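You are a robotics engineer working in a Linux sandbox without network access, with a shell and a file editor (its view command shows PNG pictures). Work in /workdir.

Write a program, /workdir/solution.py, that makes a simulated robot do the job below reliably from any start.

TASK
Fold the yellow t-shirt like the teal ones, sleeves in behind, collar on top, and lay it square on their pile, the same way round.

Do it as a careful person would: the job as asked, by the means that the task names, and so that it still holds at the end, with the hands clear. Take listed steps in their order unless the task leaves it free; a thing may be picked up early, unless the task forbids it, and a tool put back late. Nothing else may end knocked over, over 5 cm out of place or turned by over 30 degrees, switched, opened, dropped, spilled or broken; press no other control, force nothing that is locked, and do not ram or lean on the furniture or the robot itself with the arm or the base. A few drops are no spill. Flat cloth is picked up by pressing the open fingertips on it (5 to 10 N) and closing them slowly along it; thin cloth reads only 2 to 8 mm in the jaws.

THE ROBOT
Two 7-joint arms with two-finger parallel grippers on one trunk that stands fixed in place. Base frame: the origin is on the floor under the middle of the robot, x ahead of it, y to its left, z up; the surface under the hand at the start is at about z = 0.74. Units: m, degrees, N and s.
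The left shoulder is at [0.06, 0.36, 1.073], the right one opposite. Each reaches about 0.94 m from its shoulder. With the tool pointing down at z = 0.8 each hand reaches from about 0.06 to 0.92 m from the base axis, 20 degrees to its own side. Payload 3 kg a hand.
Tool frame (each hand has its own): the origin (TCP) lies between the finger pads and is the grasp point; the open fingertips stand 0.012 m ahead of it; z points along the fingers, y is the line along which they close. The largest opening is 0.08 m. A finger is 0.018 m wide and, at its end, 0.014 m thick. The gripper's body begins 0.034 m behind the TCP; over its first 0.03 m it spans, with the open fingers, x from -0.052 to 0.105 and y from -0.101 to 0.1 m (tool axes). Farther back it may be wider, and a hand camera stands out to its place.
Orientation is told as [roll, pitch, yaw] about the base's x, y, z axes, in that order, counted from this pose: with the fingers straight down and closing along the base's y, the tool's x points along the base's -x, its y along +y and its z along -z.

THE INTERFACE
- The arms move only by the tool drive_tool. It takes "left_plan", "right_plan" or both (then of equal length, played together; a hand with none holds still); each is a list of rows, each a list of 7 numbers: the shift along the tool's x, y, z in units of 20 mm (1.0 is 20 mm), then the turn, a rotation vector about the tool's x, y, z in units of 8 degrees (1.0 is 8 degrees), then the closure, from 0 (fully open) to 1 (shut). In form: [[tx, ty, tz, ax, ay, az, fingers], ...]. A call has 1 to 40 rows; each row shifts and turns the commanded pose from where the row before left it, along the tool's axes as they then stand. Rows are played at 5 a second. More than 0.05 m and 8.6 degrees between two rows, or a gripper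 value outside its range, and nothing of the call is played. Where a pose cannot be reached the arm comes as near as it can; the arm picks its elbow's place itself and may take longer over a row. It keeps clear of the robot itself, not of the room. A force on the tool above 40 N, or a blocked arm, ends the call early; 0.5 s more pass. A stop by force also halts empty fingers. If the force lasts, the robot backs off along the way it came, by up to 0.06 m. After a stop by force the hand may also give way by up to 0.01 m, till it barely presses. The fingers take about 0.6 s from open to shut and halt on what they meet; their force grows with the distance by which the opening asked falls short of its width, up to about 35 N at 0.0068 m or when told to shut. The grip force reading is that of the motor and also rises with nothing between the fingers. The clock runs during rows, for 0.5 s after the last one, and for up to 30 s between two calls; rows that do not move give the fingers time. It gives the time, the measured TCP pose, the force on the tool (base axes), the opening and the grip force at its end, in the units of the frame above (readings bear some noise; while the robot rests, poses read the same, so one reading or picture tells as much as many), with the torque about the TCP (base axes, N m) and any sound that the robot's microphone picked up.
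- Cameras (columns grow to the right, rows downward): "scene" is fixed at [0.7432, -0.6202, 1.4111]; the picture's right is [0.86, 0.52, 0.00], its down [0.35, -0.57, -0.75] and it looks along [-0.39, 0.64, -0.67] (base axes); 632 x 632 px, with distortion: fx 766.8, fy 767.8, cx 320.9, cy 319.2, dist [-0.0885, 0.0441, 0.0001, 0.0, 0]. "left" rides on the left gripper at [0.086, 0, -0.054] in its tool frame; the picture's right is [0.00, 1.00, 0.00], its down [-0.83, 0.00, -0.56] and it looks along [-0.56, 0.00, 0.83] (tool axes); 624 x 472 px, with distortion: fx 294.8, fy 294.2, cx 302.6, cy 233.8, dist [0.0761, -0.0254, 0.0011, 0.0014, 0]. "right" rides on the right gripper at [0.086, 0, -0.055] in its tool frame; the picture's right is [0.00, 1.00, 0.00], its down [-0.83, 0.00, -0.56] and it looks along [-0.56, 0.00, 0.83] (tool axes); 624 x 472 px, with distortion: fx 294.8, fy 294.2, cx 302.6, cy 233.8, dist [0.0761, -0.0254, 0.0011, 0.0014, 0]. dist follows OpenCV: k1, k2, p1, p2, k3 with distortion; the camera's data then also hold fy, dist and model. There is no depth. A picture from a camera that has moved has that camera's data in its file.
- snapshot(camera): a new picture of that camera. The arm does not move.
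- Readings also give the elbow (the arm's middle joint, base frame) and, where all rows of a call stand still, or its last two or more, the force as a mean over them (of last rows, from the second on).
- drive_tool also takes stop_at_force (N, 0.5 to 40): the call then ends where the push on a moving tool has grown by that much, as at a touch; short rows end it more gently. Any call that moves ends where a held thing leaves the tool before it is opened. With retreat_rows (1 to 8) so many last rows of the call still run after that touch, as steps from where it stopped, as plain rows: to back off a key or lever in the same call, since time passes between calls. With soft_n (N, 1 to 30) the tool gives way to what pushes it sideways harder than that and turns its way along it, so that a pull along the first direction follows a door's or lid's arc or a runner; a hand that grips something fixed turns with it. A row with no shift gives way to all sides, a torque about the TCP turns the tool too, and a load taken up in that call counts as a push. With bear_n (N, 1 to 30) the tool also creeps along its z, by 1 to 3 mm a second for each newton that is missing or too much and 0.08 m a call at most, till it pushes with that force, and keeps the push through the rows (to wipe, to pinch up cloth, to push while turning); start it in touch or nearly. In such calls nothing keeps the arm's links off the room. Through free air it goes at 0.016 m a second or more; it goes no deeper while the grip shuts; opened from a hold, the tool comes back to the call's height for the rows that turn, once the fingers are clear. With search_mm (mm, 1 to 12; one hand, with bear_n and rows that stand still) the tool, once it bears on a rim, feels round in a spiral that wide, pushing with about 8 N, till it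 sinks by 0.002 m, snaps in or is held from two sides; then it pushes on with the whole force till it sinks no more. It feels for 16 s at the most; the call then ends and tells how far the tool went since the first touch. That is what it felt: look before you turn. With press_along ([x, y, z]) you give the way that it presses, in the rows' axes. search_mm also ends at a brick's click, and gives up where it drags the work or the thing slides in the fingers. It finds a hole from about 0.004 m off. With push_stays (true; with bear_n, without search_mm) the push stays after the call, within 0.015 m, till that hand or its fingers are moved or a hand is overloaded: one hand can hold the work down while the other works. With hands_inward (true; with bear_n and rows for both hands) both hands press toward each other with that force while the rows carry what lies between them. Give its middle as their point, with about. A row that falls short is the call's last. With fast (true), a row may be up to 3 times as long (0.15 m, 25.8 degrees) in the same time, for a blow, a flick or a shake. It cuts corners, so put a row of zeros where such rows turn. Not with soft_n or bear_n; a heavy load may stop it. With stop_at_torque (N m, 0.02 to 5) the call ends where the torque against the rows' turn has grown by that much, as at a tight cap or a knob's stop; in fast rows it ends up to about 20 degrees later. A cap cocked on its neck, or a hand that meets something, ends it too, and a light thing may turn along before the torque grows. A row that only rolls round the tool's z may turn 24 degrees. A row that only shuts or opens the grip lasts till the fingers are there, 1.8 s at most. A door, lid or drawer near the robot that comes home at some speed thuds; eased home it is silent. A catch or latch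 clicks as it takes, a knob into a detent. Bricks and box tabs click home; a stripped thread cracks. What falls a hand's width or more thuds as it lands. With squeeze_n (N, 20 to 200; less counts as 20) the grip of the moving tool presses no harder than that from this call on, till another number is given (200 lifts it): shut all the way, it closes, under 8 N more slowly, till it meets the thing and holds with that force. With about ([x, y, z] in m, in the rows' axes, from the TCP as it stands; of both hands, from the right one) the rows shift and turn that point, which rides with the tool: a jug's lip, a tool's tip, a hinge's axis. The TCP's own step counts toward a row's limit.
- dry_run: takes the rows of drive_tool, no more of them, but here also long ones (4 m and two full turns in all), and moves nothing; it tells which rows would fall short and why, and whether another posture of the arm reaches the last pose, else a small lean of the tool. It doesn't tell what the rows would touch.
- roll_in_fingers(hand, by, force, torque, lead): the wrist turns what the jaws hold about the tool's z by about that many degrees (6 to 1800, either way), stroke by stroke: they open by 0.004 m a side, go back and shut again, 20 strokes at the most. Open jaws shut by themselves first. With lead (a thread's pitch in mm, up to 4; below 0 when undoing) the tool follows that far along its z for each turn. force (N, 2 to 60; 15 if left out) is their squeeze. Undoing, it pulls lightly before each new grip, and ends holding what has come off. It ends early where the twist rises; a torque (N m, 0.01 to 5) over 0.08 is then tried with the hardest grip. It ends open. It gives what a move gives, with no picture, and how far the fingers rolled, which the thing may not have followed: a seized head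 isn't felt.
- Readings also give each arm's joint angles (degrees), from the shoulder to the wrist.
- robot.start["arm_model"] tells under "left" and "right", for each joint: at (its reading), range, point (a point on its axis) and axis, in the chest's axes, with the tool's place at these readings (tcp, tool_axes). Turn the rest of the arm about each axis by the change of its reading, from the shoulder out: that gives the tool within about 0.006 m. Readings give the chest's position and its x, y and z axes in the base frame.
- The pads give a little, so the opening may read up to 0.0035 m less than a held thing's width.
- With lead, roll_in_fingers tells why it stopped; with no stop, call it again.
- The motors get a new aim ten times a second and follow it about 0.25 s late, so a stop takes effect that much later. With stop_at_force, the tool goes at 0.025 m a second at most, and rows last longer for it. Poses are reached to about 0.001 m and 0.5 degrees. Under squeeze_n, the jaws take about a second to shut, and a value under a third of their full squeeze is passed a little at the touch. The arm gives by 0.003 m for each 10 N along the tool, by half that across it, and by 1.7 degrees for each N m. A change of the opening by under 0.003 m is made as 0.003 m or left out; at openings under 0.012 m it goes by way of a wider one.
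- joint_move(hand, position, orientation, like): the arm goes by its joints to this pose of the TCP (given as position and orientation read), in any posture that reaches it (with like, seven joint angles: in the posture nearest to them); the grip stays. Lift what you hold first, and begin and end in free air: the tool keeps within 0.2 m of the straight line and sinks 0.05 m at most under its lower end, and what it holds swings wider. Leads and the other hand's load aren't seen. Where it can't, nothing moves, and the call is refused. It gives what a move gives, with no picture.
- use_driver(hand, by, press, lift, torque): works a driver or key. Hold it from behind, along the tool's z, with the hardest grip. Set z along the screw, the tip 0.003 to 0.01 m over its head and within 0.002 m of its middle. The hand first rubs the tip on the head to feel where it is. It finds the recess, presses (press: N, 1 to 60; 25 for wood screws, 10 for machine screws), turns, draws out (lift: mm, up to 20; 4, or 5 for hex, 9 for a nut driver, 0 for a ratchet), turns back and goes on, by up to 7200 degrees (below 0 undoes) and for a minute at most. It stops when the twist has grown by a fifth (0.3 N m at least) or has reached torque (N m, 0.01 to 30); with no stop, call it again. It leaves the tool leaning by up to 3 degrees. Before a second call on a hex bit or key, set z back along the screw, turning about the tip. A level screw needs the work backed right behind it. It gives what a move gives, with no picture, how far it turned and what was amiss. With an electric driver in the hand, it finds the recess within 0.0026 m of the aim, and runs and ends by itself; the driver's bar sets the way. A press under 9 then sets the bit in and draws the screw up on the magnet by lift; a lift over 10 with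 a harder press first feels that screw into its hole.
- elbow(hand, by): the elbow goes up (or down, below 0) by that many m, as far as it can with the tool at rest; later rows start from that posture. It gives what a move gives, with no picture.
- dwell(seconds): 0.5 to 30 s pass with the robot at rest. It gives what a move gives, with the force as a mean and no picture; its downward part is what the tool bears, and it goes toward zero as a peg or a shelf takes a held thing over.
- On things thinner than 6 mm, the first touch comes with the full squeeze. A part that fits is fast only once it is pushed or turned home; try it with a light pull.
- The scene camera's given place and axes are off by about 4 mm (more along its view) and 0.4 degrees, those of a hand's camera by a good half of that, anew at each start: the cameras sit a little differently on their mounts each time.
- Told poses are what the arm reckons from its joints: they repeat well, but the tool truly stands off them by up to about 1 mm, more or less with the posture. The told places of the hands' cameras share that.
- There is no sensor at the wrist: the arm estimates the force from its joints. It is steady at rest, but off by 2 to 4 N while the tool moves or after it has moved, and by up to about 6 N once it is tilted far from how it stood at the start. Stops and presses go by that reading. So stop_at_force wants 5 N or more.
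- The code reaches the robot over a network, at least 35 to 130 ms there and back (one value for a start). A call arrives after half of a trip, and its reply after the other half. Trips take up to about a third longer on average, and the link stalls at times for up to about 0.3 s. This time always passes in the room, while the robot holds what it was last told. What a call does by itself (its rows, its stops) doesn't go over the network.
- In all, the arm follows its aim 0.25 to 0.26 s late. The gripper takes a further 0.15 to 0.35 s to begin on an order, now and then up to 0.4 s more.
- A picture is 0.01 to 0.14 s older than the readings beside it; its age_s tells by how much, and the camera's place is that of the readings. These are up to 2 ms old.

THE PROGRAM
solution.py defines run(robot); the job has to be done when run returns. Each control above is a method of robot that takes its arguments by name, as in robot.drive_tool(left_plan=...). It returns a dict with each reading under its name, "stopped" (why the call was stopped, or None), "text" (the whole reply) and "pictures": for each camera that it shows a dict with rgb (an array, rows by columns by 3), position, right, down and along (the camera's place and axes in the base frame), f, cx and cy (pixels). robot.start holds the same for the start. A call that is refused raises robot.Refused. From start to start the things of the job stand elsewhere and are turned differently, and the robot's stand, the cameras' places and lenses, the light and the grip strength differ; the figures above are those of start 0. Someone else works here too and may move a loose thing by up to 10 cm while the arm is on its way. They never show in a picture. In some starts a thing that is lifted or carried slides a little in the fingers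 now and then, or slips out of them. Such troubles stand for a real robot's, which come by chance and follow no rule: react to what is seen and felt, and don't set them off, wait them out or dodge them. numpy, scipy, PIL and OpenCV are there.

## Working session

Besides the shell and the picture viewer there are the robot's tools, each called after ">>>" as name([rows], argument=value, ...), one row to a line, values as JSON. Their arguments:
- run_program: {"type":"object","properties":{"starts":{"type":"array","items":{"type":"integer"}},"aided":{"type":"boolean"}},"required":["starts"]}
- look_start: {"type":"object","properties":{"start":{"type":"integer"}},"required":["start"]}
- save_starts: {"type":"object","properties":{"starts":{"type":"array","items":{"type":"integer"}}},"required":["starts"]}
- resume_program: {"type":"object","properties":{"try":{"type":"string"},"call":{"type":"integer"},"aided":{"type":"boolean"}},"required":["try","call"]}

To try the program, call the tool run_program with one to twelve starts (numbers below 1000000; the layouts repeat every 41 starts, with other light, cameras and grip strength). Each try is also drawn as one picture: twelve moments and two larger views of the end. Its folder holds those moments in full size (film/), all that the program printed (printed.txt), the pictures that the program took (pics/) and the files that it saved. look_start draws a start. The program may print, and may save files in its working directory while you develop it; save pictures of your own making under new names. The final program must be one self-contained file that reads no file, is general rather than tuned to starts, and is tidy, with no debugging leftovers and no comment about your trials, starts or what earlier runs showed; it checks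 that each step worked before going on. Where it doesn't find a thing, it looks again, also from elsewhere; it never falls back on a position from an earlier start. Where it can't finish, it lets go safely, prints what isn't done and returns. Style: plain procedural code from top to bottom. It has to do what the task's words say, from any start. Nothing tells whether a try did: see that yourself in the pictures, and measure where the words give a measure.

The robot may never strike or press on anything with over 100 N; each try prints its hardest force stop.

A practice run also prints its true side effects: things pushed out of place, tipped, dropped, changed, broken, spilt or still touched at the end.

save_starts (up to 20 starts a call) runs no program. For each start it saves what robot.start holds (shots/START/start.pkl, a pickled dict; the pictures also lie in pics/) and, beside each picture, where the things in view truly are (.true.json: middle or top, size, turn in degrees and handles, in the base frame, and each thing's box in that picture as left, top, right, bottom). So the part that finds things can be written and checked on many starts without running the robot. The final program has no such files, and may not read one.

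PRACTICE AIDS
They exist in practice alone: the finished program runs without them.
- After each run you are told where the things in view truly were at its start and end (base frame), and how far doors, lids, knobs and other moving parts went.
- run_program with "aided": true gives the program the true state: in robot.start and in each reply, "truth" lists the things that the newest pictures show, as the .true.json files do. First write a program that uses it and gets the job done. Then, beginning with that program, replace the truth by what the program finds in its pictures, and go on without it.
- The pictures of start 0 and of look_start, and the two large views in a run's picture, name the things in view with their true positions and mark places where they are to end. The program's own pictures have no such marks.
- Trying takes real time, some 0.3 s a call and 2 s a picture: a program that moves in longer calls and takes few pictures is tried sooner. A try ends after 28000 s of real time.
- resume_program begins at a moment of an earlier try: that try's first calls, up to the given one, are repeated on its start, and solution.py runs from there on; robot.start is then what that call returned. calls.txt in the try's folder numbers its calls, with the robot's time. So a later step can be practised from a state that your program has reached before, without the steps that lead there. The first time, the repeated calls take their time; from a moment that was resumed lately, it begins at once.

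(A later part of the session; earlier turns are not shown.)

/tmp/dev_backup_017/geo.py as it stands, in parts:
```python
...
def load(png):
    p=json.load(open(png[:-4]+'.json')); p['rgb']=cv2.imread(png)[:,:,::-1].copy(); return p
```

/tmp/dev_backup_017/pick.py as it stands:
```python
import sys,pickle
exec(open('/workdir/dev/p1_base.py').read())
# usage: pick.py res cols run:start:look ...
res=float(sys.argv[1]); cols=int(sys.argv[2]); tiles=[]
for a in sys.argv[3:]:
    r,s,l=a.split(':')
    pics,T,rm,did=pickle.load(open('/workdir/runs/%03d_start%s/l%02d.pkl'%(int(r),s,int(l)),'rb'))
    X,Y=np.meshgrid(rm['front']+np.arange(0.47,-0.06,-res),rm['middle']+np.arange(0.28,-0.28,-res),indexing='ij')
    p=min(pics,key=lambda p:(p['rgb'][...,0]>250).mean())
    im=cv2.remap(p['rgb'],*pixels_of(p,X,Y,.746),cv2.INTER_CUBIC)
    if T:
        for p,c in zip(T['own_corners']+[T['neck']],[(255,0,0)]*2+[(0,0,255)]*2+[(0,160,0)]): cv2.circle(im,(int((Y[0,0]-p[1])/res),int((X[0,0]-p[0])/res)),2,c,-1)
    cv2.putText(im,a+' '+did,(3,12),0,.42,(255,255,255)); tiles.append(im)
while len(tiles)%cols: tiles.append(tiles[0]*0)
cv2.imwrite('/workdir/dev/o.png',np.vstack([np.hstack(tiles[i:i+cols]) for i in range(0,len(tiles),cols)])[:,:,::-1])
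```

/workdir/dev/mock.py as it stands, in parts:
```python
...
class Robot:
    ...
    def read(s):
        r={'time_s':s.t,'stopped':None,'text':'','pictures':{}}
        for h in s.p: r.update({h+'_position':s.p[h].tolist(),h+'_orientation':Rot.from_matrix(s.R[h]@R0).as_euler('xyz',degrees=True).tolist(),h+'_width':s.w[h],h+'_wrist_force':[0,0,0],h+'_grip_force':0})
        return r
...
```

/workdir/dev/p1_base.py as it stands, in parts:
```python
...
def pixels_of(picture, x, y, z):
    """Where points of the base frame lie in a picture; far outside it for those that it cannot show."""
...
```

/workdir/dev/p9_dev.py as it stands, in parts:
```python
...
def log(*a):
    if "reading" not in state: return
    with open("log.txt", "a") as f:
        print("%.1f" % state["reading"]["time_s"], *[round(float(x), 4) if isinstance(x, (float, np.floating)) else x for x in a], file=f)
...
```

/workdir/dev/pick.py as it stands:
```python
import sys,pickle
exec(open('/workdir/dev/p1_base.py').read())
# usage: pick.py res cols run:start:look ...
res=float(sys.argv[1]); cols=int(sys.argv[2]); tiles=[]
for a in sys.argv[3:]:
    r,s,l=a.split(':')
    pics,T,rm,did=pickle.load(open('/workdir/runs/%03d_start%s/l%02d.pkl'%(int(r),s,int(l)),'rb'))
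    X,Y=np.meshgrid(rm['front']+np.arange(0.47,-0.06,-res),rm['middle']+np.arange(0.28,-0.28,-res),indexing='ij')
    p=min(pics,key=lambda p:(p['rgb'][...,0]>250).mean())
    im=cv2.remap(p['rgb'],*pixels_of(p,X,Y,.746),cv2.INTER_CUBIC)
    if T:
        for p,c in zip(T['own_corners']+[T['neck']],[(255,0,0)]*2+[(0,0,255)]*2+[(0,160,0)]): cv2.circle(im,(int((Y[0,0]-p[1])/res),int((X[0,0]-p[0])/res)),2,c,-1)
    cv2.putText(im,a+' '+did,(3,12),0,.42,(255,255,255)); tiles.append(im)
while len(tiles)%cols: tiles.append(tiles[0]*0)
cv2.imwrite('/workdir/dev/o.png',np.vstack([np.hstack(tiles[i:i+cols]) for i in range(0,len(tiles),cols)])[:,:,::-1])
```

>>> run_program(starts=[3,4,6,7,8,9,11,13,14,15,17,18], aided=true)

```text
start 3: the program ran to its end; ended at 292 s after 172 calls; force stops 0; side effects: none; picture: runs/018_start3/film.png
truly, at the start (base frame, m): yellow t-shirt middle [0.542, -0.107, 0.766], its own corners (two of the hem, then the upper outer ends) [[0.561, -0.106, 0.741], [0.506, -0.068, 0.741], [0.471, -0.045, 0.745], [0.633, -0.146, 0.741]], the middle of its top edge [0.493, -0.003, 0.741], 24% lying open; folded t-shirt middle [0.545, -0.551, 0.771], turned -98.0 degrees; folded t-shirt middle [0.555, -0.555, 0.75], turned -101.0 degrees
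truly, at the end (base frame, m): yellow t-shirt middle [0.518, 0.011, 0.749], its own corners (two of the hem, then the upper outer ends) [[0.32, 0.103, 0.752], [0.299, -0.051, 0.741], [0.622, 0.023, 0.752], [0.618, 0.059, 0.741]], the middle of its top edge [0.7, 0.005, 0.742], 55% lying open; folded t-shirt middle [0.545, -0.551, 0.771], turned -98.0 degrees; folded t-shirt middle [0.555, -0.555, 0.75], turned -101.0 degrees
LIMIT

start 4: the program ran to its end; ended at 292 s after 172 calls; force stops 0; side effects: child tee is still touched; picture: runs/018_start4/film.png
truly, at the start (base frame, m): yellow t-shirt middle [0.661, -0.113, 0.766], its own corners (two of the hem, then the upper outer ends) [[0.677, -0.123, 0.741], [0.655, -0.06, 0.741], [0.64, -0.02, 0.745], [0.712, -0.198, 0.741]], the middle of its top edge [0.682, 0.0, 0.741], 24% lying open; folded t-shirt middle [0.623, -0.37, 0.771], turned -81.0 degrees; folded t-shirt middle [0.634, -0.359, 0.75], turned -84.0 degrees
truly, at the end (base frame, m): yellow t-shirt middle [0.538, 0.017, 0.758], its own corners (two of the hem, then the upper outer ends) [[0.588, -0.093, 0.741], [0.54, -0.189, 0.826], [0.545, 0.084, 0.751], [0.465, 0.181, 0.742]], the middle of its top edge [0.599, 0.145, 0.775], 35% lying open; folded t-shirt middle [0.623, -0.37, 0.771], turned -81.0 degrees; folded t-shirt middle [0.634, -0.359, 0.75], turned -84.0 degrees
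LIMIT

start 6: the program ran to its end; ended at 290 s after 189 calls; force stops 0; side effects: child tee is still touched; picture: runs/018_start6/film.png
truly, at the start (base frame, m): yellow t-shirt middle [0.65, -0.036, 0.766], its own corners (two of the hem, then the upper outer ends) [[0.668, -0.04, 0.741], [0.626, 0.012, 0.741], [0.599, 0.045, 0.745], [0.725, -0.099, 0.741]], the middle of its top edge [0.633, 0.078, 0.741], 24% lying open; folded t-shirt middle [0.536, -0.435, 0.771], turned -68.0 degrees; folded t-shirt middle [0.544, -0.427, 0.75], turned -70.0 degrees
truly, at the end (base frame, m): yellow t-shirt middle [0.471, 0.027, 1.012], its own corners (two of the hem, then the upper outer ends) [[0.445, 0.185, 0.808], [0.456, -0.113, 0.794], [0.461, -0.161, 1.061], [0.497, 0.146, 1.074]], the middle of its top edge [0.533, 0.013, 1.123], 19% lying open
LIMIT

start 7: the program ran to its end; ended at 294 s after 197 calls; force stops 2, the hardest at 40 N; side effects: child tee is still touched; picture: runs/018_start7/film.png
truly, at the start (base frame, m): yellow t-shirt middle [0.652, -0.051, 0.766], its own corners (two of the hem, then the upper outer ends) [[0.667, -0.064, 0.741], [0.654, 0.002, 0.741], [0.646, 0.043, 0.745], [0.69, -0.143, 0.741]], the middle of its top edge [0.691, 0.057, 0.741], 24% lying open; folded t-shirt middle [0.663, -0.52, 0.771], turned -61.0 degrees; folded t-shirt middle [0.669, -0.516, 0.75], turned -63.0 degrees
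truly, at the end (base frame, m): yellow t-shirt middle [0.472, -0.037, 0.818], its own corners (two of the hem, then the upper outer ends) [[0.445, 0.037, 0.777], [0.46, -0.171, 0.754], [0.474, -0.191, 0.746], [0.448, 0.005, 0.8]], the middle of its top edge [0.503, -0.014, 0.749], 19% lying open; folded t-shirt middle [0.664, -0.517, 0.771], turned -59.0 degrees
LIMIT

start 8: the program ran to its end; ended at 292 s after 172 calls; force stops 0; side effects: none; picture: runs/018_start8/film.png
truly, at the start (base frame, m): yellow t-shirt middle [0.629, -0.168, 0.766], its own corners (two of the hem, then the upper outer ends) [[0.645, -0.178, 0.741], [0.623, -0.115, 0.741], [0.608, -0.075, 0.745], [0.68, -0.253, 0.741]], the middle of its top edge [0.651, -0.055, 0.741], 24% lying open; folded t-shirt middle [0.604, -0.42, 0.771], turned -69.0 degrees; folded t-shirt middle [0.612, -0.412, 0.75], turned -71.0 degrees
truly, at the end (base frame, m): yellow t-shirt middle [0.605, 0.011, 0.747], its own corners (two of the hem, then the upper outer ends) [[0.379, 0.079, 0.742], [0.382, -0.017, 0.742], [0.727, 0.045, 0.746], [0.695, -0.037, 0.741]], the middle of its top edge [0.8, -0.001, 0.742], 53% lying open; folded t-shirt middle [0.604, -0.42, 0.771], turned -69.0 degrees; folded t-shirt middle [0.612, -0.412, 0.75], turned -71.0 degrees
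LIMIT

start 9: the program ran to its end; ended at 290 s after 178 calls; force stops 0; side effects: child tee is still touched; picture: runs/018_start9/film.png
truly, at the start (base frame, m): yellow t-shirt middle [0.67, -0.261, 0.766], its own corners (two of the hem, then the upper outer ends) [[0.687, -0.27, 0.741], [0.658, -0.209, 0.741], [0.64, -0.171, 0.745], [0.729, -0.341, 0.741]], the middle of its top edge [0.68, -0.147, 0.741], 24% lying open; folded t-shirt middle [0.565, -0.649, 0.771], turned -80.0 degrees; folded t-shirt middle [0.576, -0.637, 0.75], turned -82.0 degrees
truly, at the end (base frame, m): yellow t-shirt middle [0.523, 0.002, 0.747], its own corners (two of the hem, then the upper outer ends) [[0.389, -0.241, 0.752], [0.632, -0.039, 0.748], [0.398, 0.247, 0.743], [0.704, -0.108, 0.741]], the middle of its top edge [0.615, 0.133, 0.742], 59% lying open
LIMIT

start 11: the program ran to its end; ended at 291 s after 181 calls; force stops 0; side effects: child tee is still touched; picture: runs/018_start11/film.png
truly, at the start (base frame, m): yellow t-shirt middle [0.633, -0.02, 0.766], its own corners (two of the hem, then the upper outer ends) [[0.652, -0.02, 0.741], [0.601, 0.023, 0.741], [0.569, 0.05, 0.745], [0.72, -0.068, 0.741]], the middle of its top edge [0.595, 0.089, 0.741], 24% lying open; folded t-shirt middle [0.533, -0.407, 0.771], turned -110.0 degrees; folded t-shirt middle [0.543, -0.404, 0.75], turned -113.0 degrees
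truly, at the end (base frame, m): yellow t-shirt middle [0.605, 0.0, 1.027], its own corners (two of the hem, then the upper outer ends) [[0.602, 0.199, 1.083], [0.591, -0.03, 0.876], [0.616, -0.204, 1.029], [0.6, 0.213, 1.082]], the middle of its top edge [0.559, -0.005, 0.952], 23% lying open; folded t-shirt middle [0.533, -0.407, 0.771], turned -110.0 degrees; folded t-shirt middle [0.543, -0.404, 0.75], turned -113.0 degrees
LIMIT

start 13: the program ran to its end; ended at 290 s after 206 calls; force stops 0; side effects: none; picture: runs/018_start13/film.png
truly, at the start (base frame, m): yellow t-shirt middle [0.548, 0.059, 0.766], its own corners (two of the hem, then the upper outer ends) [[0.565, 0.05, 0.741], [0.539, 0.112, 0.741], [0.522, 0.151, 0.745], [0.603, -0.023, 0.741]], the middle of its top edge [0.564, 0.173, 0.741], 24% lying open; folded t-shirt middle [0.541, -0.403, 0.771], turned -67.0 degrees; folded t-shirt middle [0.549, -0.396, 0.75], turned -69.0 degrees
truly, at the end (base frame, m): yellow t-shirt middle [0.461, -0.003, 0.748], its own corners (two of the hem, then the upper outer ends) [[0.65, 0.164, 0.742], [0.64, -0.112, 0.742], [0.373, -0.192, 0.766], [0.358, 0.214, 0.742]], the middle of its top edge [0.367, -0.024, 0.741], 75% lying open; folded t-shirt middle [0.536, -0.401, 0.771], turned -67.0 degrees; folded t-shirt middle [0.547, -0.398, 0.75], turned -67.0 degrees
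LIMIT

start 14: the program ran to its end; ended at 270 s after 190 calls; force stops 0; side effects: none; picture: runs/018_start14/film.png
truly, at the start (base frame, m): yellow t-shirt middle [0.565, -0.077, 0.766], its own corners (two of the hem, then the upper outer ends) [[0.582, -0.084, 0.741], [0.55, -0.026, 0.741], [0.529, 0.011, 0.745], [0.629, -0.153, 0.741]], the middle of its top edge [0.568, 0.038, 0.741], 24% lying open; folded t-shirt middle [0.652, -0.423, 0.771], turned -98.0 degrees; folded t-shirt middle [0.662, -0.427, 0.75], turned -101.0 degrees
truly, at the end (base frame, m): yellow t-shirt middle [0.648, -0.424, 0.794], its own corners (two of the hem, then the upper outer ends) [[0.748, -0.351, 0.789], [0.727, -0.534, 0.783], [0.707, -0.435, 0.788], [0.687, -0.408, 0.787]], the middle of its top edge [0.752, -0.425, 0.788], 30% lying open; folded t-shirt middle [0.65, -0.425, 0.771], turned -93.0 degrees
The t-shirt lies folded on the pile.

start 15: the program ran to its end; ended at 183 s after 108 calls; force stops 0; side effects: none; picture: runs/018_start15/film.png
truly, at the start (base frame, m): yellow t-shirt middle [0.643, -0.044, 0.766], its own corners (two of the hem, then the upper outer ends) [[0.657, -0.057, 0.741], [0.646, 0.009, 0.741], [0.639, 0.051, 0.745], [0.678, -0.137, 0.741]], the middle of its top edge [0.685, 0.063, 0.741], 24% lying open; folded t-shirt middle [0.623, -0.485, 0.771], turned -57.0 degrees; folded t-shirt middle [0.628, -0.48, 0.75], turned -60.0 degrees
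truly, at the end (base frame, m): yellow t-shirt middle [0.655, 0.013, 0.747], its own corners (two of the hem, then the upper outer ends) [[0.431, 0.103, 0.742], [0.435, -0.112, 0.744], [0.727, -0.196, 0.743], [0.77, 0.034, 0.741]], the middle of its top edge [0.845, 0.031, 0.742], 73% lying open; folded t-shirt middle [0.623, -0.485, 0.771], turned -57.0 degrees; folded t-shirt middle [0.628, -0.48, 0.75], turned -60.0 degrees
Not done: a hand fell short

start 17: the program ran to its end; ended at 291 s after 180 calls; force stops 0; side effects: child tee is still touched; picture: runs/018_start17/film.png
truly, at the start (base frame, m): yellow t-shirt middle [0.589, -0.127, 0.766], its own corners (two of the hem, then the upper outer ends) [[0.608, -0.125, 0.741], [0.553, -0.087, 0.741], [0.519, -0.063, 0.745], [0.68, -0.167, 0.741]], the middle of its top edge [0.542, -0.022, 0.741], 24% lying open; folded t-shirt middle [0.652, -0.575, 0.771], turned -73.0 degrees; folded t-shirt middle [0.662, -0.564, 0.75], turned -76.0 degrees
truly, at the end (base frame, m): yellow t-shirt middle [0.539, -0.004, 0.745], its own corners (two of the hem, then the upper outer ends) [[0.315, 0.145, 0.742], [0.325, -0.158, 0.753], [0.624, -0.192, 0.741], [0.627, 0.142, 0.741]], the middle of its top edge [0.737, -0.004, 0.742], 90% lying open
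LIMIT

start 18: the program ran to its end; ended at 234 s after 147 calls; force stops 0; side effects: none; picture: runs/018_start18/film.png
truly, at the start (base frame, m): yellow t-shirt middle [0.525, -0.016, 0.766], its own corners (two of the hem, then the upper outer ends) [[0.542, -0.026, 0.741], [0.518, 0.037, 0.741], [0.503, 0.077, 0.745], [0.577, -0.1, 0.741]], the middle of its top edge [0.546, 0.097, 0.741], 24% lying open; folded t-shirt middle [0.546, -0.437, 0.771], turned -103.0 degrees; folded t-shirt middle [0.556, -0.438, 0.75], turned -106.0 degrees
truly, at the end (base frame, m): yellow t-shirt middle [0.548, -0.44, 0.794], its own corners (two of the hem, then the upper outer ends) [[0.654, -0.375, 0.789], [0.614, -0.527, 0.787], [0.626, -0.464, 0.785], [0.581, -0.42, 0.786]], the middle of its top edge [0.656, -0.439, 0.785], 31% lying open; folded t-shirt middle [0.548, -0.437, 0.771], turned -102.0 degrees; folded t-shirt middle [0.557, -0.446, 0.75], turned -102.0 degrees
The t-shirt lies folded on the pile.
```

```bash
cd /workdir; cat > dev/sum.sh <<'E'
for d in $(ls -d /workdir/runs/$1_start* | sort -V); do echo "--- ${d##*start}: $(grep -E "==|trouble|PUSH| packet " $d/log.txt | sed -E 's/^([0-9]+)\.[0-9] /\1 /; s/== //; s/lay_by_//; s/_side//; s/_out//; s/_pile//' | cut -c1-80 | tr '\n' ';')"; done
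E
sh dev/sum.sh 018; python3 dev/stages.py 018 3,4,6,7,8,9 1:14 0.0034 9; cp dev/o.png dev/o2.png;  python3 dev/stages.py 018 11,13,14,15,17,18 1:14 0.0034 9
```

```text
--- 3: 8 open;62 open;117 hem;139 open;195 hem;220 tuck;245 open;257 trouble stopped in row 13 (right hand): the held thing left the tool; the co;257 set_down;263 tuck;290 push;
--- 4: 7 open;63 open;120 hem;149 open;201 open;241 hem;265 open;
--- 6: 8 open;58 open;111 open;164 shoulders;185 tuck;210 tuck;214 trouble a hand fell short;214 set_down;219 tuck;222 trouble a hand fell short;222 set_down;226 tuck;230 trouble a hand fell short;230 set_down;236 open;278 shoulders;
--- 7: 8 open;56 hem;86 shoulders;106 tuck;131 tuck;158 push;176 fold_onto;198 trouble a hand fell short;198 set_down;215 clear;220 push;241 open;252 trouble stopped in row 12 (left hand): the force on the tool passed its limi;252 set_down;258 open;268 trouble stopped in row 8 (left hand): the force on the tool passed its limit;268 set_down;274 open;
--- 8: 8 open;65 open;116 open;167 open;216 shoulders;237 tuck;262 tuck;289 push;
--- 9: 8 open;61 open;112 hem;137 open;191 open;233 open;283 open;
--- 11: 9 open;54 open;103 hem;126 open;181 open;231 hem;255 open;
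--- 13: 7 open;61 hem;87 shoulders;106 tuck;125 tuck;147 push;162 fold_onto;171 trouble stopped in row 15 (left hand): the held thing left the tool; the com;171 set_down;177 clear;181 push;199 open;252 open;
--- 14: 7 open;58 hem;81 tuck;90 trouble the right hand has not got the cloth;90 set_down;95 shoulders;117 tuck;149 tuck;153 trouble a hand fell short;153 set_down;158 tuck;183 push;196 push;210 fold_onto;239 packet [0.699 1.657 0.833 0.406 0.187 0.   ] {'middle': array([ 0.524, -0.35;239 push;252 push;267 packet [0.657 1.214 0.659 0.361 0.044 0.   ] {'middle': array([ 0.654, -0.43;
--- 15: 8 open;65 hem;100 shoulders;123 tuck;135 trouble stopped in row 14 (right hand): the held thing left the tool; the co;135 set_down;140 tuck;162 tuck;166 trouble a hand fell short;166 set_down;171 tuck;174 trouble a hand fell short;174 set_down;
--- 17: 9 open;56 hem;81 open;137 shoulders;155 hem;179 open;233 shoulders;253 hem;278 open;
--- 18: 10 open;66 hem;92 shoulders;113 tuck;136 tuck;164 push;183 fold_onto;214 packet [0.327 2.022 1.72  0.481 0.52  0.   ] {'middle': array([ 0.579, -0.28;214 push;230 packet [0.275 1.691 1.667 0.456 0.455 0.   ] {'middle': array([ 0.549, -0.44;
```

View /workdir/dev/o2.png

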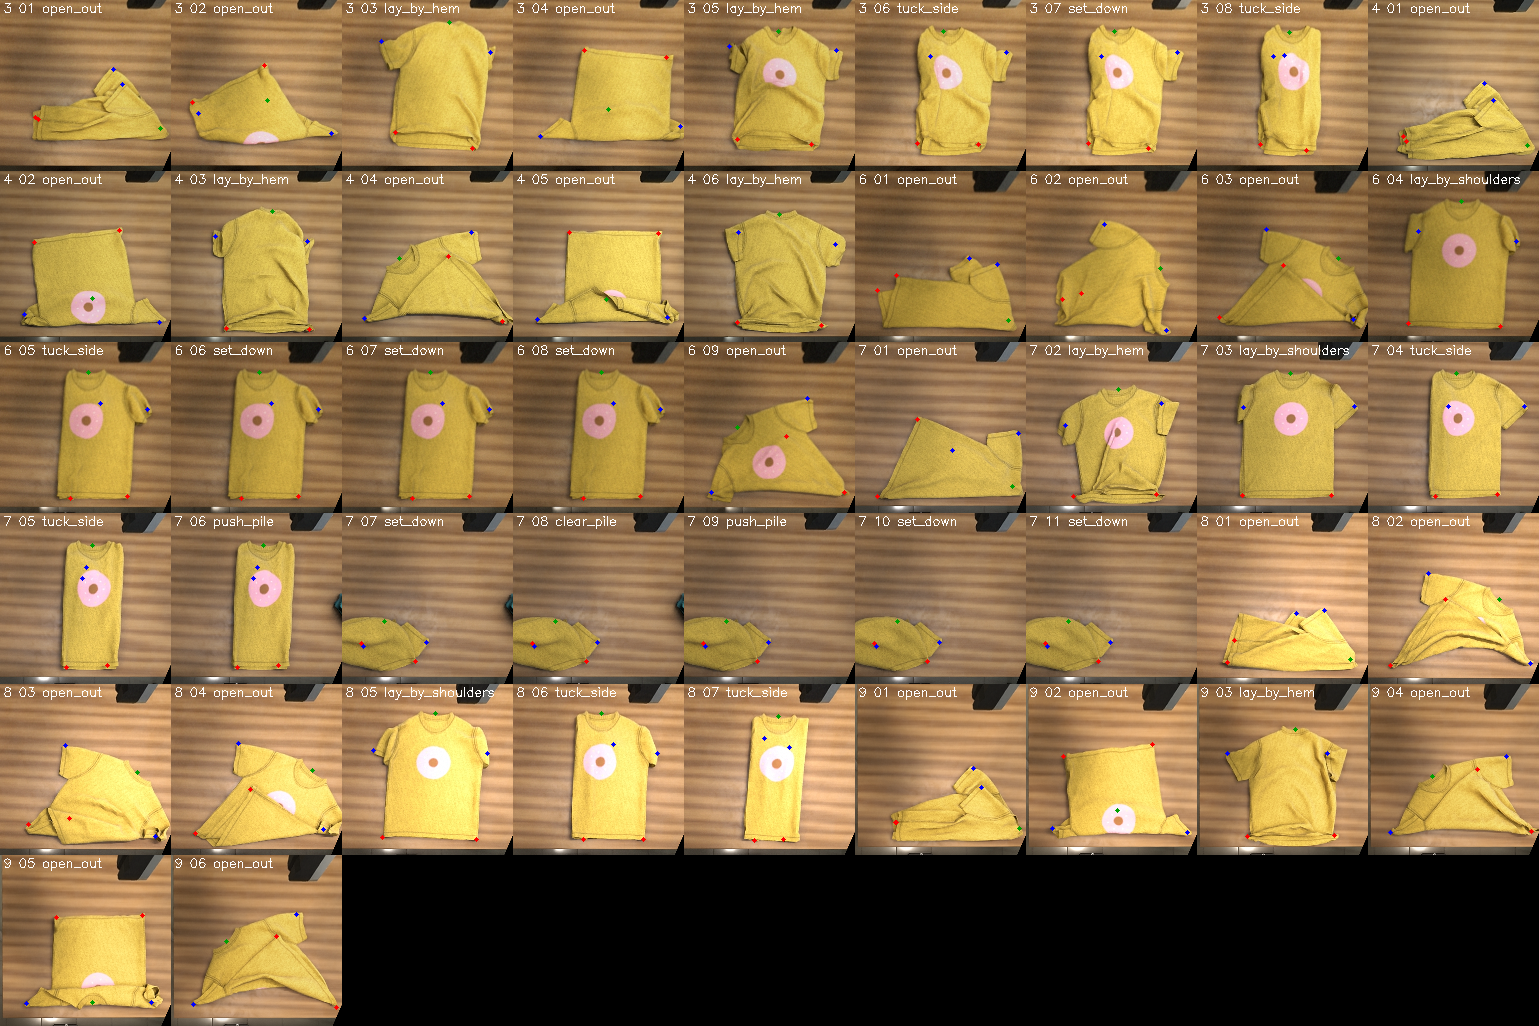

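View /workdir/dev/o.png

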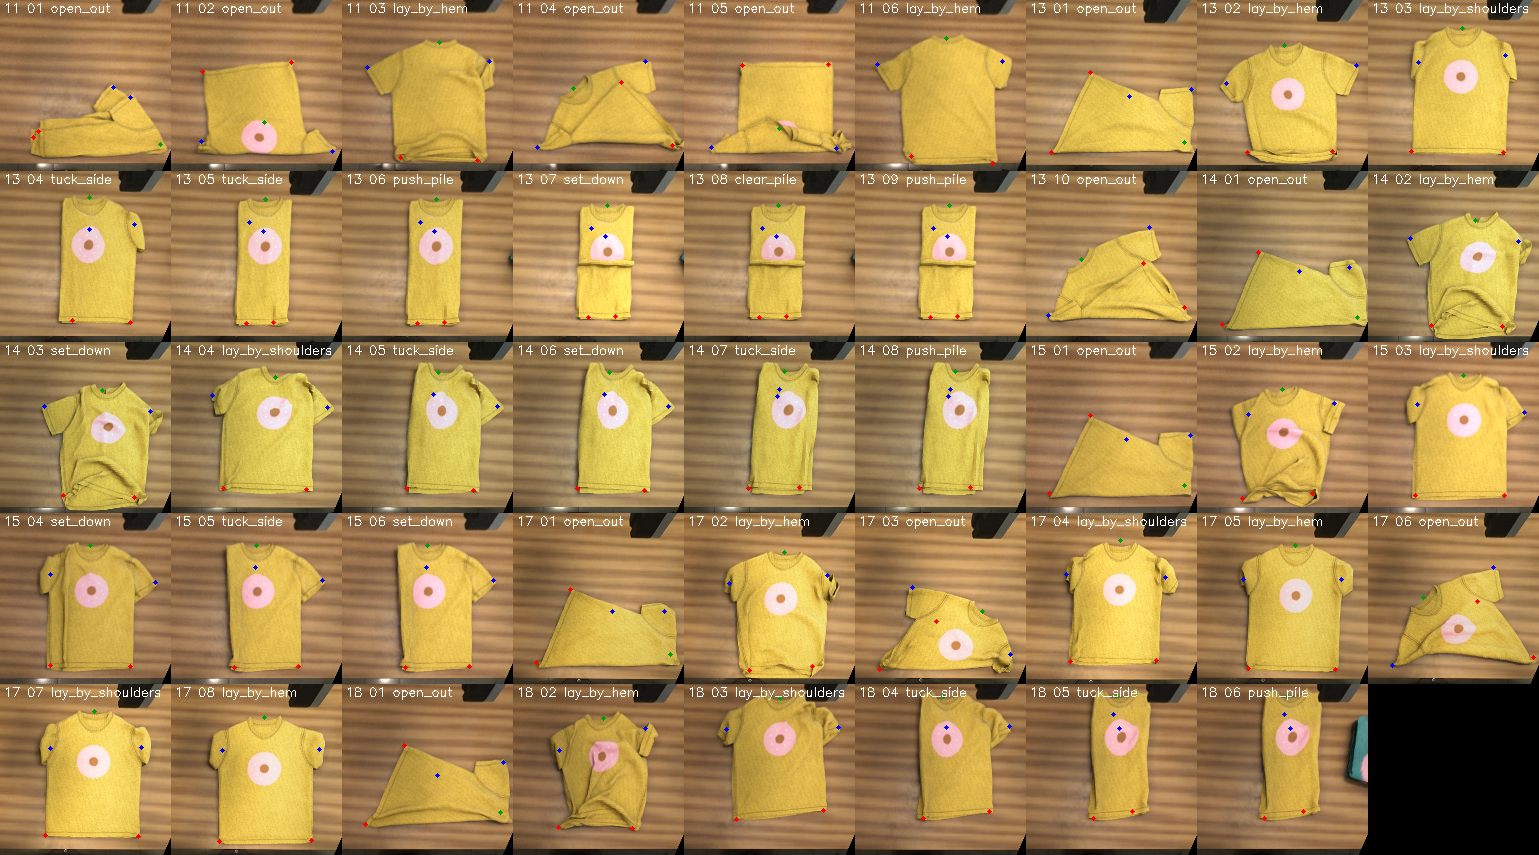

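```bash
cd /workdir && grep -A4 -E "LOOK [247]" runs/018_start17/log.txt | cut -c1-130; for s in 6 14 15 7 13; do echo "-- $s"; grep -B3 -m2 "trouble" runs/018_start$s/log.txt | grep -v -E "flat|area" | cut -c1-175; done; echo; grep -A8 -m1 "== tuck" runs/018_start8/log.txt | cut -c1-170; grep -A12 "== fold_onto" runs/018_start18/log.txt | cut -c1-330
```

```text
81.5 LOOK 2 (0.775, 0.87)
81.5 area 0.1289 None True ['open', 'hem']
81.5 == open_out
84.3     4 fast l [0.384 0.5   1.12 ] [-0.  0.  0.] w80.0 F[ 0. -1. -1.] 
86.7     7 fast r [ 0.614 -0.182  0.784] [94.  0. -0.] w39.5 F[ 1. -0. -2.] 
--
155.5 LOOK 4 (0.773, 0.86)
155.5 area 0.1267 None True ['open', 'shoulders']
155.5 == lay_by_hem
159.1     9 fast l [0.364 0.16  0.763] [-135.   -0.   -0.] w30.0 F[-1. -1. -0.] r [ 0.363 -0.114  0.762] [135.  -0.  -0.] w30.0 F[
162.5     14 bear_n l [0.375 0.149 0.755] [-135.   -0.   -0.] w3.0 F[-2.  0.  8.] r [ 0.374 -0.104  0.755] [135.  -0.  -0.] w3.2 F
--
253.4 LOOK 7 (0.766, 0.91)
253.4 area 0.1364 None True ['open', 'shoulders']
253.4 == lay_by_hem
258.3     9 fast l [0.358 0.15  0.76 ] [-136.    0.    0.] w30.0 F[ 0.  0. -0.] r [ 0.352 -0.136  0.761] [134.  -0.   0.] w29.8 F[
261.7     14 bear_n l [0.369 0.139 0.755] [-136.    0.   -0.] w2.9 F[-3.  3.  8.] r [ 0.364 -0.126  0.755] [134.   0.   0.] w4.0 F
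-- 6
210.9 == tuck_side
214.2     8 fast r [ 0.762 -0.082  0.836] [-3. -0. -0.] w44.7 F[ 2. -1.  1.] l [ 0.417 -0.009  0.876] [-3. -1.  0.] w45.0 F[ 0.  0. -0.] 
214.2 trouble a hand fell short
--
219.4 == tuck_side
222.1     8 fast r [ 0.722 -0.107  0.89 ] [-2. -2.  0.] w44.7 F[-0.  0.  0.] l [0.427 0.004 0.896] [-2. -2.  0.] w45.0 F[-1.  1.  0.] 
222.1 trouble a hand fell short
-- 14
81.9 == tuck_side
85.5     8 fast l [0.719 0.046 0.761] [-4. -0.  0.] w44.8 F[-1.  0.  2.] r [0.386 0.062 0.762] [-3. -0.  0.] w44.8 F[1. 1. 2.] 
90.1     17 bear_n l [0.72  0.046 0.755] [-3. -0. -0.] w3.8 F[0. 0. 8.] r [0.386 0.062 0.756] [-3.  0.  0.] w2.7 F[0. 1. 7.] 
90.1 trouble the right hand has not got the cloth
--
149.7 == tuck_side
153.5     8 fast r [ 0.738 -0.125  0.892] [-5. -1.  0.] w44.8 F[ 0.  1. -1.] l [ 0.433 -0.001  0.908] [-4. -2. -0.] w44.8 F[ 0. -1.  2.] 
153.5 trouble a hand fell short
-- 15
123.4 == tuck_side
127.6     8 fast l [0.813 0.09  0.762] [-2.  9. -0.] w44.5 F[1. 0. 1.] r [0.471 0.099 0.763] [-2.  0.  0.] w45.4 F[ 1. -2.  1.] 
135.0     17 bear_n l [0.815 0.09  0.756] [-2.  9. -0.] w4.5 F[1. 1. 3.] r [0.471 0.1   0.755] [-2.  0.  0.] w5.4 F[ 1. -0.  2.] stopped in row 14 (right hand): the held thing
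135.0 trouble stopped in row 14 (right hand): the held thing left the tool; the commanded pose is now the measured one
--
162.3 == tuck_side
166.2     8 fast r [ 0.814 -0.049  0.835] [-0. 12. -0.] w44.8 F[ 1. -2.  0.] l [ 0.474 -0.047  0.845] [-0. -1. -0.] w44.8 F[ 1.  0. -1.] 
166.2 trouble a hand fell short
-- 7
189.7     19 bear_n l [0.586 0.091 0.757] [-93.  -0.  -6.] w6.3 F[-0. -0.  7.] r [ 0.58  -0.069  0.757] [87.  0.  6.] w7.0 F[-1. -0.  7.] 
195.5     21 l [ 0.631 -0.205  1.02 ] [-57.   5.  -7.] w6.0 F[-1. -0. -1.] r [ 0.721 -0.34   1.022] [123.  -4.   5.] w6.6 F[-0. -1. -1.] 
198.5     15 l [ 0.555 -0.255  0.936] [-57.   3.  -5.] w6.0 F[-0.  0. -1.] r [ 0.636 -0.401  0.924] [123.  -3.   5.] w6.6 F[ 0. -0. -0.] 
198.5 trouble a hand fell short
--
246.8     8 fast l [0.496 0.38  0.783] [-110.   -0.   -0.] w34.7 F[-1. -0. -1.] 
248.5     1 stop_at_force l [0.498 0.381 0.758] [-110.    0.   -0.] w34.7 F[ 0. -0.  1.] 
252.4     15 bear_n l [0.497 0.381 0.754] [-110.    0.    0.] w12.2 F[0. 0. 0.] stopped in row 12 (left hand): the force on the tool passed its limit at 40 N (the readings are
252.4 trouble stopped in row 12 (left hand): the force on the tool passed its limit at 40 N (the readings are from after the stop); the commanded pose is now the measured one
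-- 13
162.6 == fold_onto_pile
165.9     7 fast l [0.545 0.079 0.763] [-92.  -0.  -6.] w55.0 F[2. 1. 2.] r [ 0.541 -0.061  0.764] [88.  0.  6.] w55.0 F[ 2. -0.  1.] 
171.6     19 bear_n l [0.545 0.078 0.757] [-92.  -0.  -6.] w9.0 F[ 1. -1.  5.] r [ 0.542 -0.06   0.758] [88.  0.  6.] w10.9 F[2. 2. 3.] stopped in row 15 (left hand): the held
171.6 trouble stopped in row 15 (left hand): the held thing left the tool; the commanded pose is now the measured one

237.5 == tuck_side
241.7     8 fast l [0.78  0.089 0.763] [-3.  0. -0.] w44.5 F[-1. -0.  0.] r [0.438 0.105 0.762] [-3. -0.  0.] w44.5 F[-0. -1. -1.] 
252.3     17 bear_n l [0.782 0.088 0.754] [-3.  0. -0.] w3.7 F[-4. -1.  8.] r [0.438 0.105 0.755] [-3. -0.  0.] w5.1 F[ 0. -2.  8.] 
257.2     20 l [0.784 0.09  0.763] [ -3.  -1. -12.] w3.7 F[-2. -1. -0.] r [0.426 0.103 0.763] [ -3.  -1. -12.] w3.1 F[2. 1. 1.] 
258.9     3 l [0.784 0.1   0.811] [ -3.  -1. -12.] w34.7 F[ 0. -0.  0.] r [0.426 0.113 0.812] [ -3.  -1. -12.] w35.4 F[ 1.  0. -2.] 
260.2     3 r [ 0.42  -0.007  0.842] [ -3.  -1. -12.] w35.4 F[-0.  2. -1.] 
262.6     7 fast l [0.483 0.171 1.171] [-0. -8.  0.] w79.9 F[-0. -0.  1.] r [ 0.481 -0.168  1.171] [-0. -8. -0.] w79.6 F[ 1.  1. -0.] 
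262.6 LOOK 6 (0.771, 0.72)
262.6 strip [0.047 2.142 2.426 4.255] 0.2476
183.6 == fold_onto_pile
187.1     7 fast l [0.566 0.085 0.764] [-91.  -0.  -6.] w54.6 F[1. 2. 2.] r [ 0.565 -0.066  0.763] [89.  0.  6.] w55.1 F[-0.  2.  1.] 
198.5     19 bear_n l [0.566 0.083 0.758] [-91.  -0.  -6.] w6.2 F[1. 1. 7.] r [ 0.566 -0.064  0.758] [89.  0.  6.] w8.3 F[-1.  2.  8.] 
204.4     25 l [ 0.726 -0.228  1.015] [-99.  24. -28.] w6.0 F[ 2.  1. -1.] r [ 0.704 -0.374  1.016] [81.  4.  6.] w7.0 F[-1.  2. -1.] 
209.2     19 l [ 0.505 -0.191  0.811] [-99.  -1.  -6.] w6.0 F[2. 2. 1.] r [ 0.482 -0.338  0.811] [80.  1.  6.] w7.5 F[1. 1. 0.] 
211.0     3 l [ 0.506 -0.185  0.858] [-99.  -1.  -6.] w49.7 F[ 2.  2. -1.] r [ 0.481 -0.344  0.859] [81.  1.  6.] w50.2 F[-0.  2.  0.] 
214.3     9 fast l [0.38  0.498 1.121] [-0. -0. -0.] w79.6 F[2. 2. 2.] r [ 0.64  -0.288  1.02 ] [ -9. -18.   3.] w80.1 F[-1.  1.  0.] 
214.3 packet [0.327 2.022 1.72  0.481 0.52  0.   ] {'middle': array([ 0.579, -0.286]), 'up': array([ 0.999, -0.034]), 'length': 0.21346257174845462, 'width': 0.22115205015248052} [ 0.004 -0.007] 7.1921
214.3 == push_pile
216.7     6 fast r [ 0.596 -0.148  0.827] [ 81.  -2. -12.] w80.1 F[-1.  2. -1.] 
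220.3     2 stop_at_force r [ 0.597 -0.148  0.756] [ 81.  -2. -12.] w80.1 F[-0. -0. -1.] 
222.7     1 stop_at_force r [ 0.588 -0.187  0.757] [ 81.  -2. -12.] w80.1 F[-0.  3. -1.] 
225.2     9 r [ 0.562 -0.336  0.757] [ 81.  -2. -12.] w80.1 F[-1.  2. -1.] 
```

```bash
cd /workdir && python3 dev/pick.py 0.0015 4 18:7:5 18:8:7 18:13:5 18:18:5; cp dev/o.png /tmp/a.png; python3 - <<'E'
import pickle,cv2,numpy as np,glob
a=cv2.imread('/tmp/a.png')
ims=[pickle.load(open('/workdir/runs/018_start%d/packet00.pkl'%s,'rb'))[0][0]['rgb'][:374,120:494,::-1] for s in (14,18)]
ims+=[cv2.resize(cv2.imread(sorted(glob.glob('/workdir/runs/018_start18/pics/*scene.png'))[-1]),(374,374))]
exec(open('/workdir/dev/p1_base.py').read())
pics,T,rm,did=pickle.load(open('/workdir/runs/018_start13/l00.pkl','rb')); res=0.0008
X,Y=np.meshgrid(0.548+(187-np.arange(374))*res,0.059+(187-np.arange(374))*res,indexing='ij')
im=cv2.remap(pics[1]['rgb'],*pixels_of(pics[1],X,Y,.746),cv2.INTER_CUBIC)
for p,c in zip(T['own_corners'],[(255,0,0),(255,0,255),(0,0,255),(0,255,255)]): cv2.circle(im,(int((Y[0,0]-p[1])/res),int((X[0,0]-p[0])/res)),3,c,-1)
ims.append(im[:,:,::-1])
cv2.imwrite('/workdir/dev/o.png',np.vstack([a,np.hstack(ims)]))
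E
```

```text
(no output)
```

View /workdir/dev/o.png

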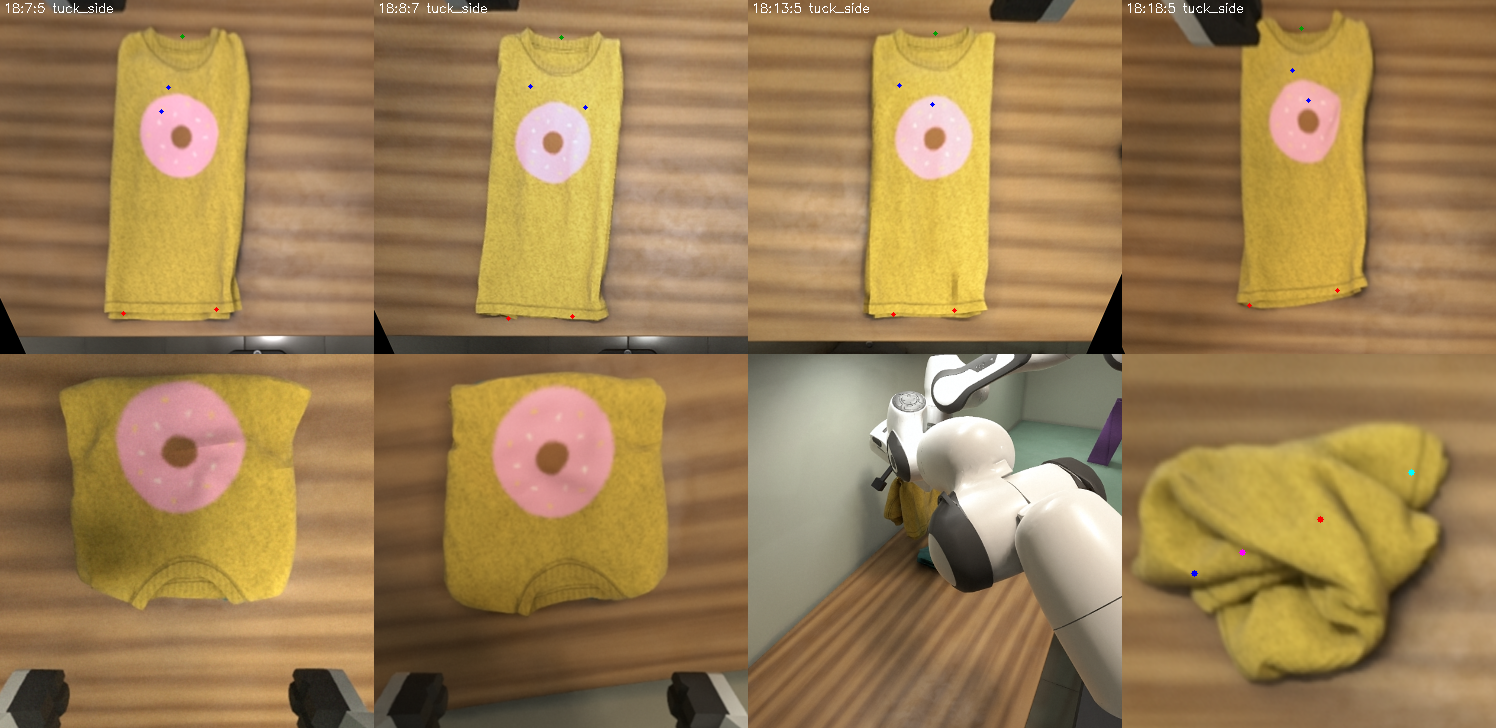

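```bash
cd /workdir && tail -5 runs/018_start15/calls.txt | cut -c1-900; python3 - <<'E'
import pickle
for s in (14,18):
    print(pickle.load(open('/workdir/runs/018_start%d/packet00.pkl'%s,'rb'))[1])
E
tail -6 runs/018_start15/log.txt | cut -c1-200; cat dev/kin.py | head -70; grep -h -A1 "== tuck" runs/018_*/log.txt | grep fast | cut -c1-150; grep -rh "other arm" runs/*/log.txt runs/*/printed.txt | head -3 | cut -c1-700
```

```text
104 177.0 s drive_tool
105 177.2 s dry_run
106 182.3 s drive_tool
107 182.5 s snapshot
108 182.6 s snapshot
[{'name': 'yellow t-shirt', 'centre': [0.519, -0.346, 0.794], 'corners': [[0.425, -0.45, 0.795], [0.609, -0.457, 0.784], [0.631, -0.261, 0.775], [0.438, -0.235, 0.795]], 'top_z': 0.821, 'own_corners': [[0.62, -0.274, 0.789], [0.597, -0.458, 0.785], [0.578, -0.359, 0.789], [0.559, -0.33, 0.788]], 'lies_open': 0.31, 'neck': [0.62, -0.346, 0.786]}, {'name': 'folded t-shirt', 'centre': [0.524, -0.35, 0.771], 'size': [0.189, 0.229, 0.021], 'yaw': -94.0, 'tilt': 0, 'foot_top_z': [0.761, 0.782]}, {'name': 'folded t-shirt', 'centre': [0.532, -0.36, 0.75], 'size': [0.189, 0.229, 0.021], 'yaw': -95.0, 'tilt': 0, 'foot_top_z': [0.738, 0.762]}]
[{'name': 'yellow t-shirt', 'centre': [0.577, -0.279, 0.795], 'corners': [[0.495, -0.174, 0.793], [0.476, -0.36, 0.792], [0.655, -0.399, 0.802], [0.672, -0.179, 0.787]], 'top_z': 0.818, 'own_corners': [[0.679, -0.21, 0.788], [0.645, -0.364, 0.787], [0.655, -0.301, 0.785], [0.61, -0.258, 0.786]], 'lies_open': 0.31, 'neck': [0.683, -0.273, 0.784]}, {'name': 'folded t-shirt', 'centre': [0.576, -0.278, 0.771], 'size': [0.189, 0.229, 0.021], 'yaw': -100.0, 'tilt': 0, 'foot_top_z': [0.761, 0.782]}, {'name': 'folded t-shirt', 'centre': [0.584, -0.29, 0.75], 'size': [0.189, 0.229, 0.021], 'yaw': -101.0, 'tilt': 0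, 'foot_top_z': [0.738, 0.762]}]
174.7 trouble a hand fell short
174.7 == set_down
175.5     1 l [ 0.49  -0.045  0.855] [-0. -1. -0.] w44.8 F[ 1.  0. -1.] r [ 0.804 -0.05   0.84 ] [-1. 11. -0.] w44.8 F[ 2. -3. -0.] 
177.0     3 l [ 0.489 -0.045  0.864] [-0. -1. -0.] w54.7 F[ 1. -1. -2.] r [ 0.8   -0.05   0.861] [-1. 11. -0.] w55.0 F[-2. -2. -1.] 
182.3     11 fast l [0.378 0.5   1.12 ] [0. 0. 0.] w79.7 F[ 0.  0. -0.] r [ 0.38  -0.501  1.118] [0. 0. 0.] w80.0 F[ 1. -1.  1.] 
182.3 END {'limit': 290, 'accept': True, 'slack': 1.7, 'taut': 0.008, 'across': 1, 'force': 0, 'shear': 0.028}
import numpy as np,pickle
from scipy.spatial.transform import Rotation as Rot
from scipy.optimize import least_squares
M=pickle.load(open('/workdir/shots/0/start.pkl','rb'))['arm_model']
R0=np.diag([-1.,1,-1])
def ori(r=0,p=0,y=0): return Rot.from_euler('xyz',[r,p,y],degrees=True).as_matrix()@R0
def fk(h,q):
    m=M[h]; R=np.eye(3); t=np.zeros(3); pts=[]
    for i in range(7):
        p=np.array(m['point'][i]); pts.append(R@p+t)
        Ri=Rot.from_rotvec(np.radians(q[i]-m['at'][i])*np.array(m['axis'][i])).as_matrix()
        t=t+R@(p-Ri@p); R=R@Ri
    return R@np.array(m['tcp'])+t+[0,0,1.073],R@np.array(m['tool_axes']).T,np.array(pts)+[0,0,1.073]
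def ik(h,p,R,q0=None):
    m=M[h]; lo,hi=np.array(m['range']).T; q0=np.array(m['at'] if q0 is None else q0)
    def f(q):
        pp,RR,_=fk(h,q); return np.r_[(pp-p)*100,Rot.from_matrix(R.T@RR).as_rotvec()*20,(q-q0)*1e-4,q[2]*3e-4]
    s=least_squares(f,np.clip(q0,lo+1,hi-1),bounds=(lo,hi)); return s.x,np.linalg.norm(s.fun[:6])
109.1     8 fast l [0.725 0.091 0.758] [-2. -0.  0.] w44.9 F[-1.  1.  1.] r [0.377 0.096 0.762] [-2. -1. -0.] w44.5 F[1. 0. 1.] 
128.0     8 fast r [ 0.73  -0.066  0.761] [-1. -0.  0.] w44.5 F[0. 0. 1.] l [ 0.384 -0.051  0.761] [-1. -1.  0.] w44.9 F[-2.  1.  2.] 
85.5     8 fast l [0.719 0.046 0.761] [-4. -0.  0.] w44.8 F[-1.  0.  2.] r [0.386 0.062 0.762] [-3. -0.  0.] w44.8 F[1. 1. 2.] 
120.1     8 fast l [0.777 0.064 0.761] [-5. -0.  0.] w44.8 F[1. 0. 1.] r [0.443 0.092 0.762] [-5. -1. -0.] w44.8 F[-2. -0. -2.] 
153.5     8 fast r [ 0.738 -0.125  0.892] [-5. -1.  0.] w44.8 F[ 0.  1. -1.] l [ 0.433 -0.001  0.908] [-4. -2. -0.] w44.8 F[ 0. -1.  2.] 
161.4     8 fast r [ 0.757 -0.097  0.76 ] [-5. -1.  0.] w44.8 F[-1. -0.  1.] l [ 0.456 -0.066  0.76 ] [-5.  0.  0.] w44.8 F[0. 1. 2.] 
127.6     8 fast l [0.813 0.09  0.762] [-2.  9. -0.] w44.5 F[1. 0. 1.] r [0.471 0.099 0.763] [-2.  0.  0.] w45.4 F[ 1. -2.  1.] 
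143.8     8 fast l [0.802 0.104 0.76 ] [ 1.  3. -0.] w45.1 F[2. 0. 0.] r [0.488 0.096 0.761] [1. 0. 0.] w44.5 F[ 1. -1.  0.] 
166.2     8 fast r [ 0.814 -0.049  0.835] [-0. 12. -0.] w44.8 F[ 1. -2.  0.] l [ 0.474 -0.047  0.845] [-0. -1. -0.] w44.8 F[ 1.  0. -1.] 
174.7     8 fast r [ 0.804 -0.05   0.833] [-1. 11. -0.] w44.8 F[-1. -1.  1.] l [ 0.49  -0.045  0.847] [-0. -1.  0.] w44.8 F[ 1.  0. -1.] 
117.1     8 fast l [0.735 0.084 0.761] [-0. -0. -0.] w45.0 F[ 1.  1. -0.] r [0.397 0.082 0.762] [-1.  0.  0.] w45.0 F[-0.  1. -1.] 
139.7     8 fast r [ 0.738 -0.08   0.761] [ 0. -0.  0.] w45.0 F[-0.  2.  0.] l [ 0.409 -0.068  0.76 ] [ 0. -1.  0.] w44.7 F[ 1. -0.  0.] 
224.1     8 fast l [0.674 0.092 0.76 ] [-1. -0.  0.] w45.1 F[ 1. -1.  0.] r [0.345 0.089 0.761] [-0. -0. -0.] w45.1 F[-2.  0. -1.] 
266.1     8 fast r [ 0.666 -0.074  0.761] [-3. -0.  0.] w45.1 F[-1.  1.  0.] l [ 0.35  -0.06   0.761] [-3. -0. -0.] w44.5 F[ 2. -1.  1.] 
189.7     8 fast l [0.77  0.082 0.762] [-4. -0. -0.] w44.5 F[ 0.  1. -1.] r [0.425 0.105 0.762] [-4.  0.  0.] w44.7 F[ 2. -2.  0.] 
214.2     8 fast r [ 0.762 -0.082  0.836] [-3. -0. -0.] w44.7 F[ 2. -1.  1.] l [ 0.417 -0.009  0.876] [-3. -1.  0.] w45.0 F[ 0.  0. -0.] 
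222.1     8 fast r [ 0.722 -0.107  0.89 ] [-2. -2.  0.] w44.7 F[-0.  0.  0.] l [0.427 0.004 0.896] [-2. -2.  0.] w45.0 F[-1.  1.  0.] 
230.6     8 fast r [ 0.716 -0.102  0.891] [-2. -2.  0.] w44.7 F[ 1. -0. -1.] l [0.436 0.016 0.912] [-1. -2.  0.] w45.0 F[ 0. -0. -0.] 
110.4     8 fast l [0.769 0.092 0.761] [-3. -0.  0.] w44.5 F[-0.  1. -0.] r [0.422 0.105 0.762] [-3.  0.  0.] w44.5 F[-1. -0. -1.] 
134.8     8 fast r [ 0.769 -0.077  0.762] [-2.  0. -0.] w45.1 F[-1. -1.  0.] l [ 0.426 -0.058  0.761] [-2. -0.  0.] w44.9 F[-0.  0. -1.] 
241.7     8 fast l [0.78  0.089 0.763] [-3.  0. -0.] w44.5 F[-1. -0.  0.] r [0.438 0.105 0.762] [-3. -0.  0.] w44.5 F[-0. -1. -1.] 
267.0     8 fast r [ 0.776 -0.074  0.761] [-1. -0. -0.] w44.5 F[0. 2. 0.] l [ 0.43  -0.05   0.762] [-1.  0.  0.] w44.9 F[1. 2. 2.] 
21.5 right hand would fall short: row 3 (row 3: the arm would meet the other arm; short by 0.008 m and 0.0 degrees; no clear posture reaches the last pose from here; it does with the tool turned by [15.0, 0.0, 0.0] degrees about the base axes)
  t=18.7 rows 5 real 23.7 sim 3.4 l [0.53, 0.3031, 1.1379] [0.2, 24.7, -0.1] w0.0801 F[-1.0, -1.3, 0.5] stopped in row 5 (left hand): the force on the tool passed its limit at 40 N (the readings are from after the stop) (hand on the other arm); the commanded pose is now the measured one
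   EXTRA ['left hand out of reach, approached as far as the arm can: row 4 (row 4: the arm would meet the other arm; short by 0.022 m and 0.0 degrees)', 'stops so far: 1, the hardest at 40 N']
```

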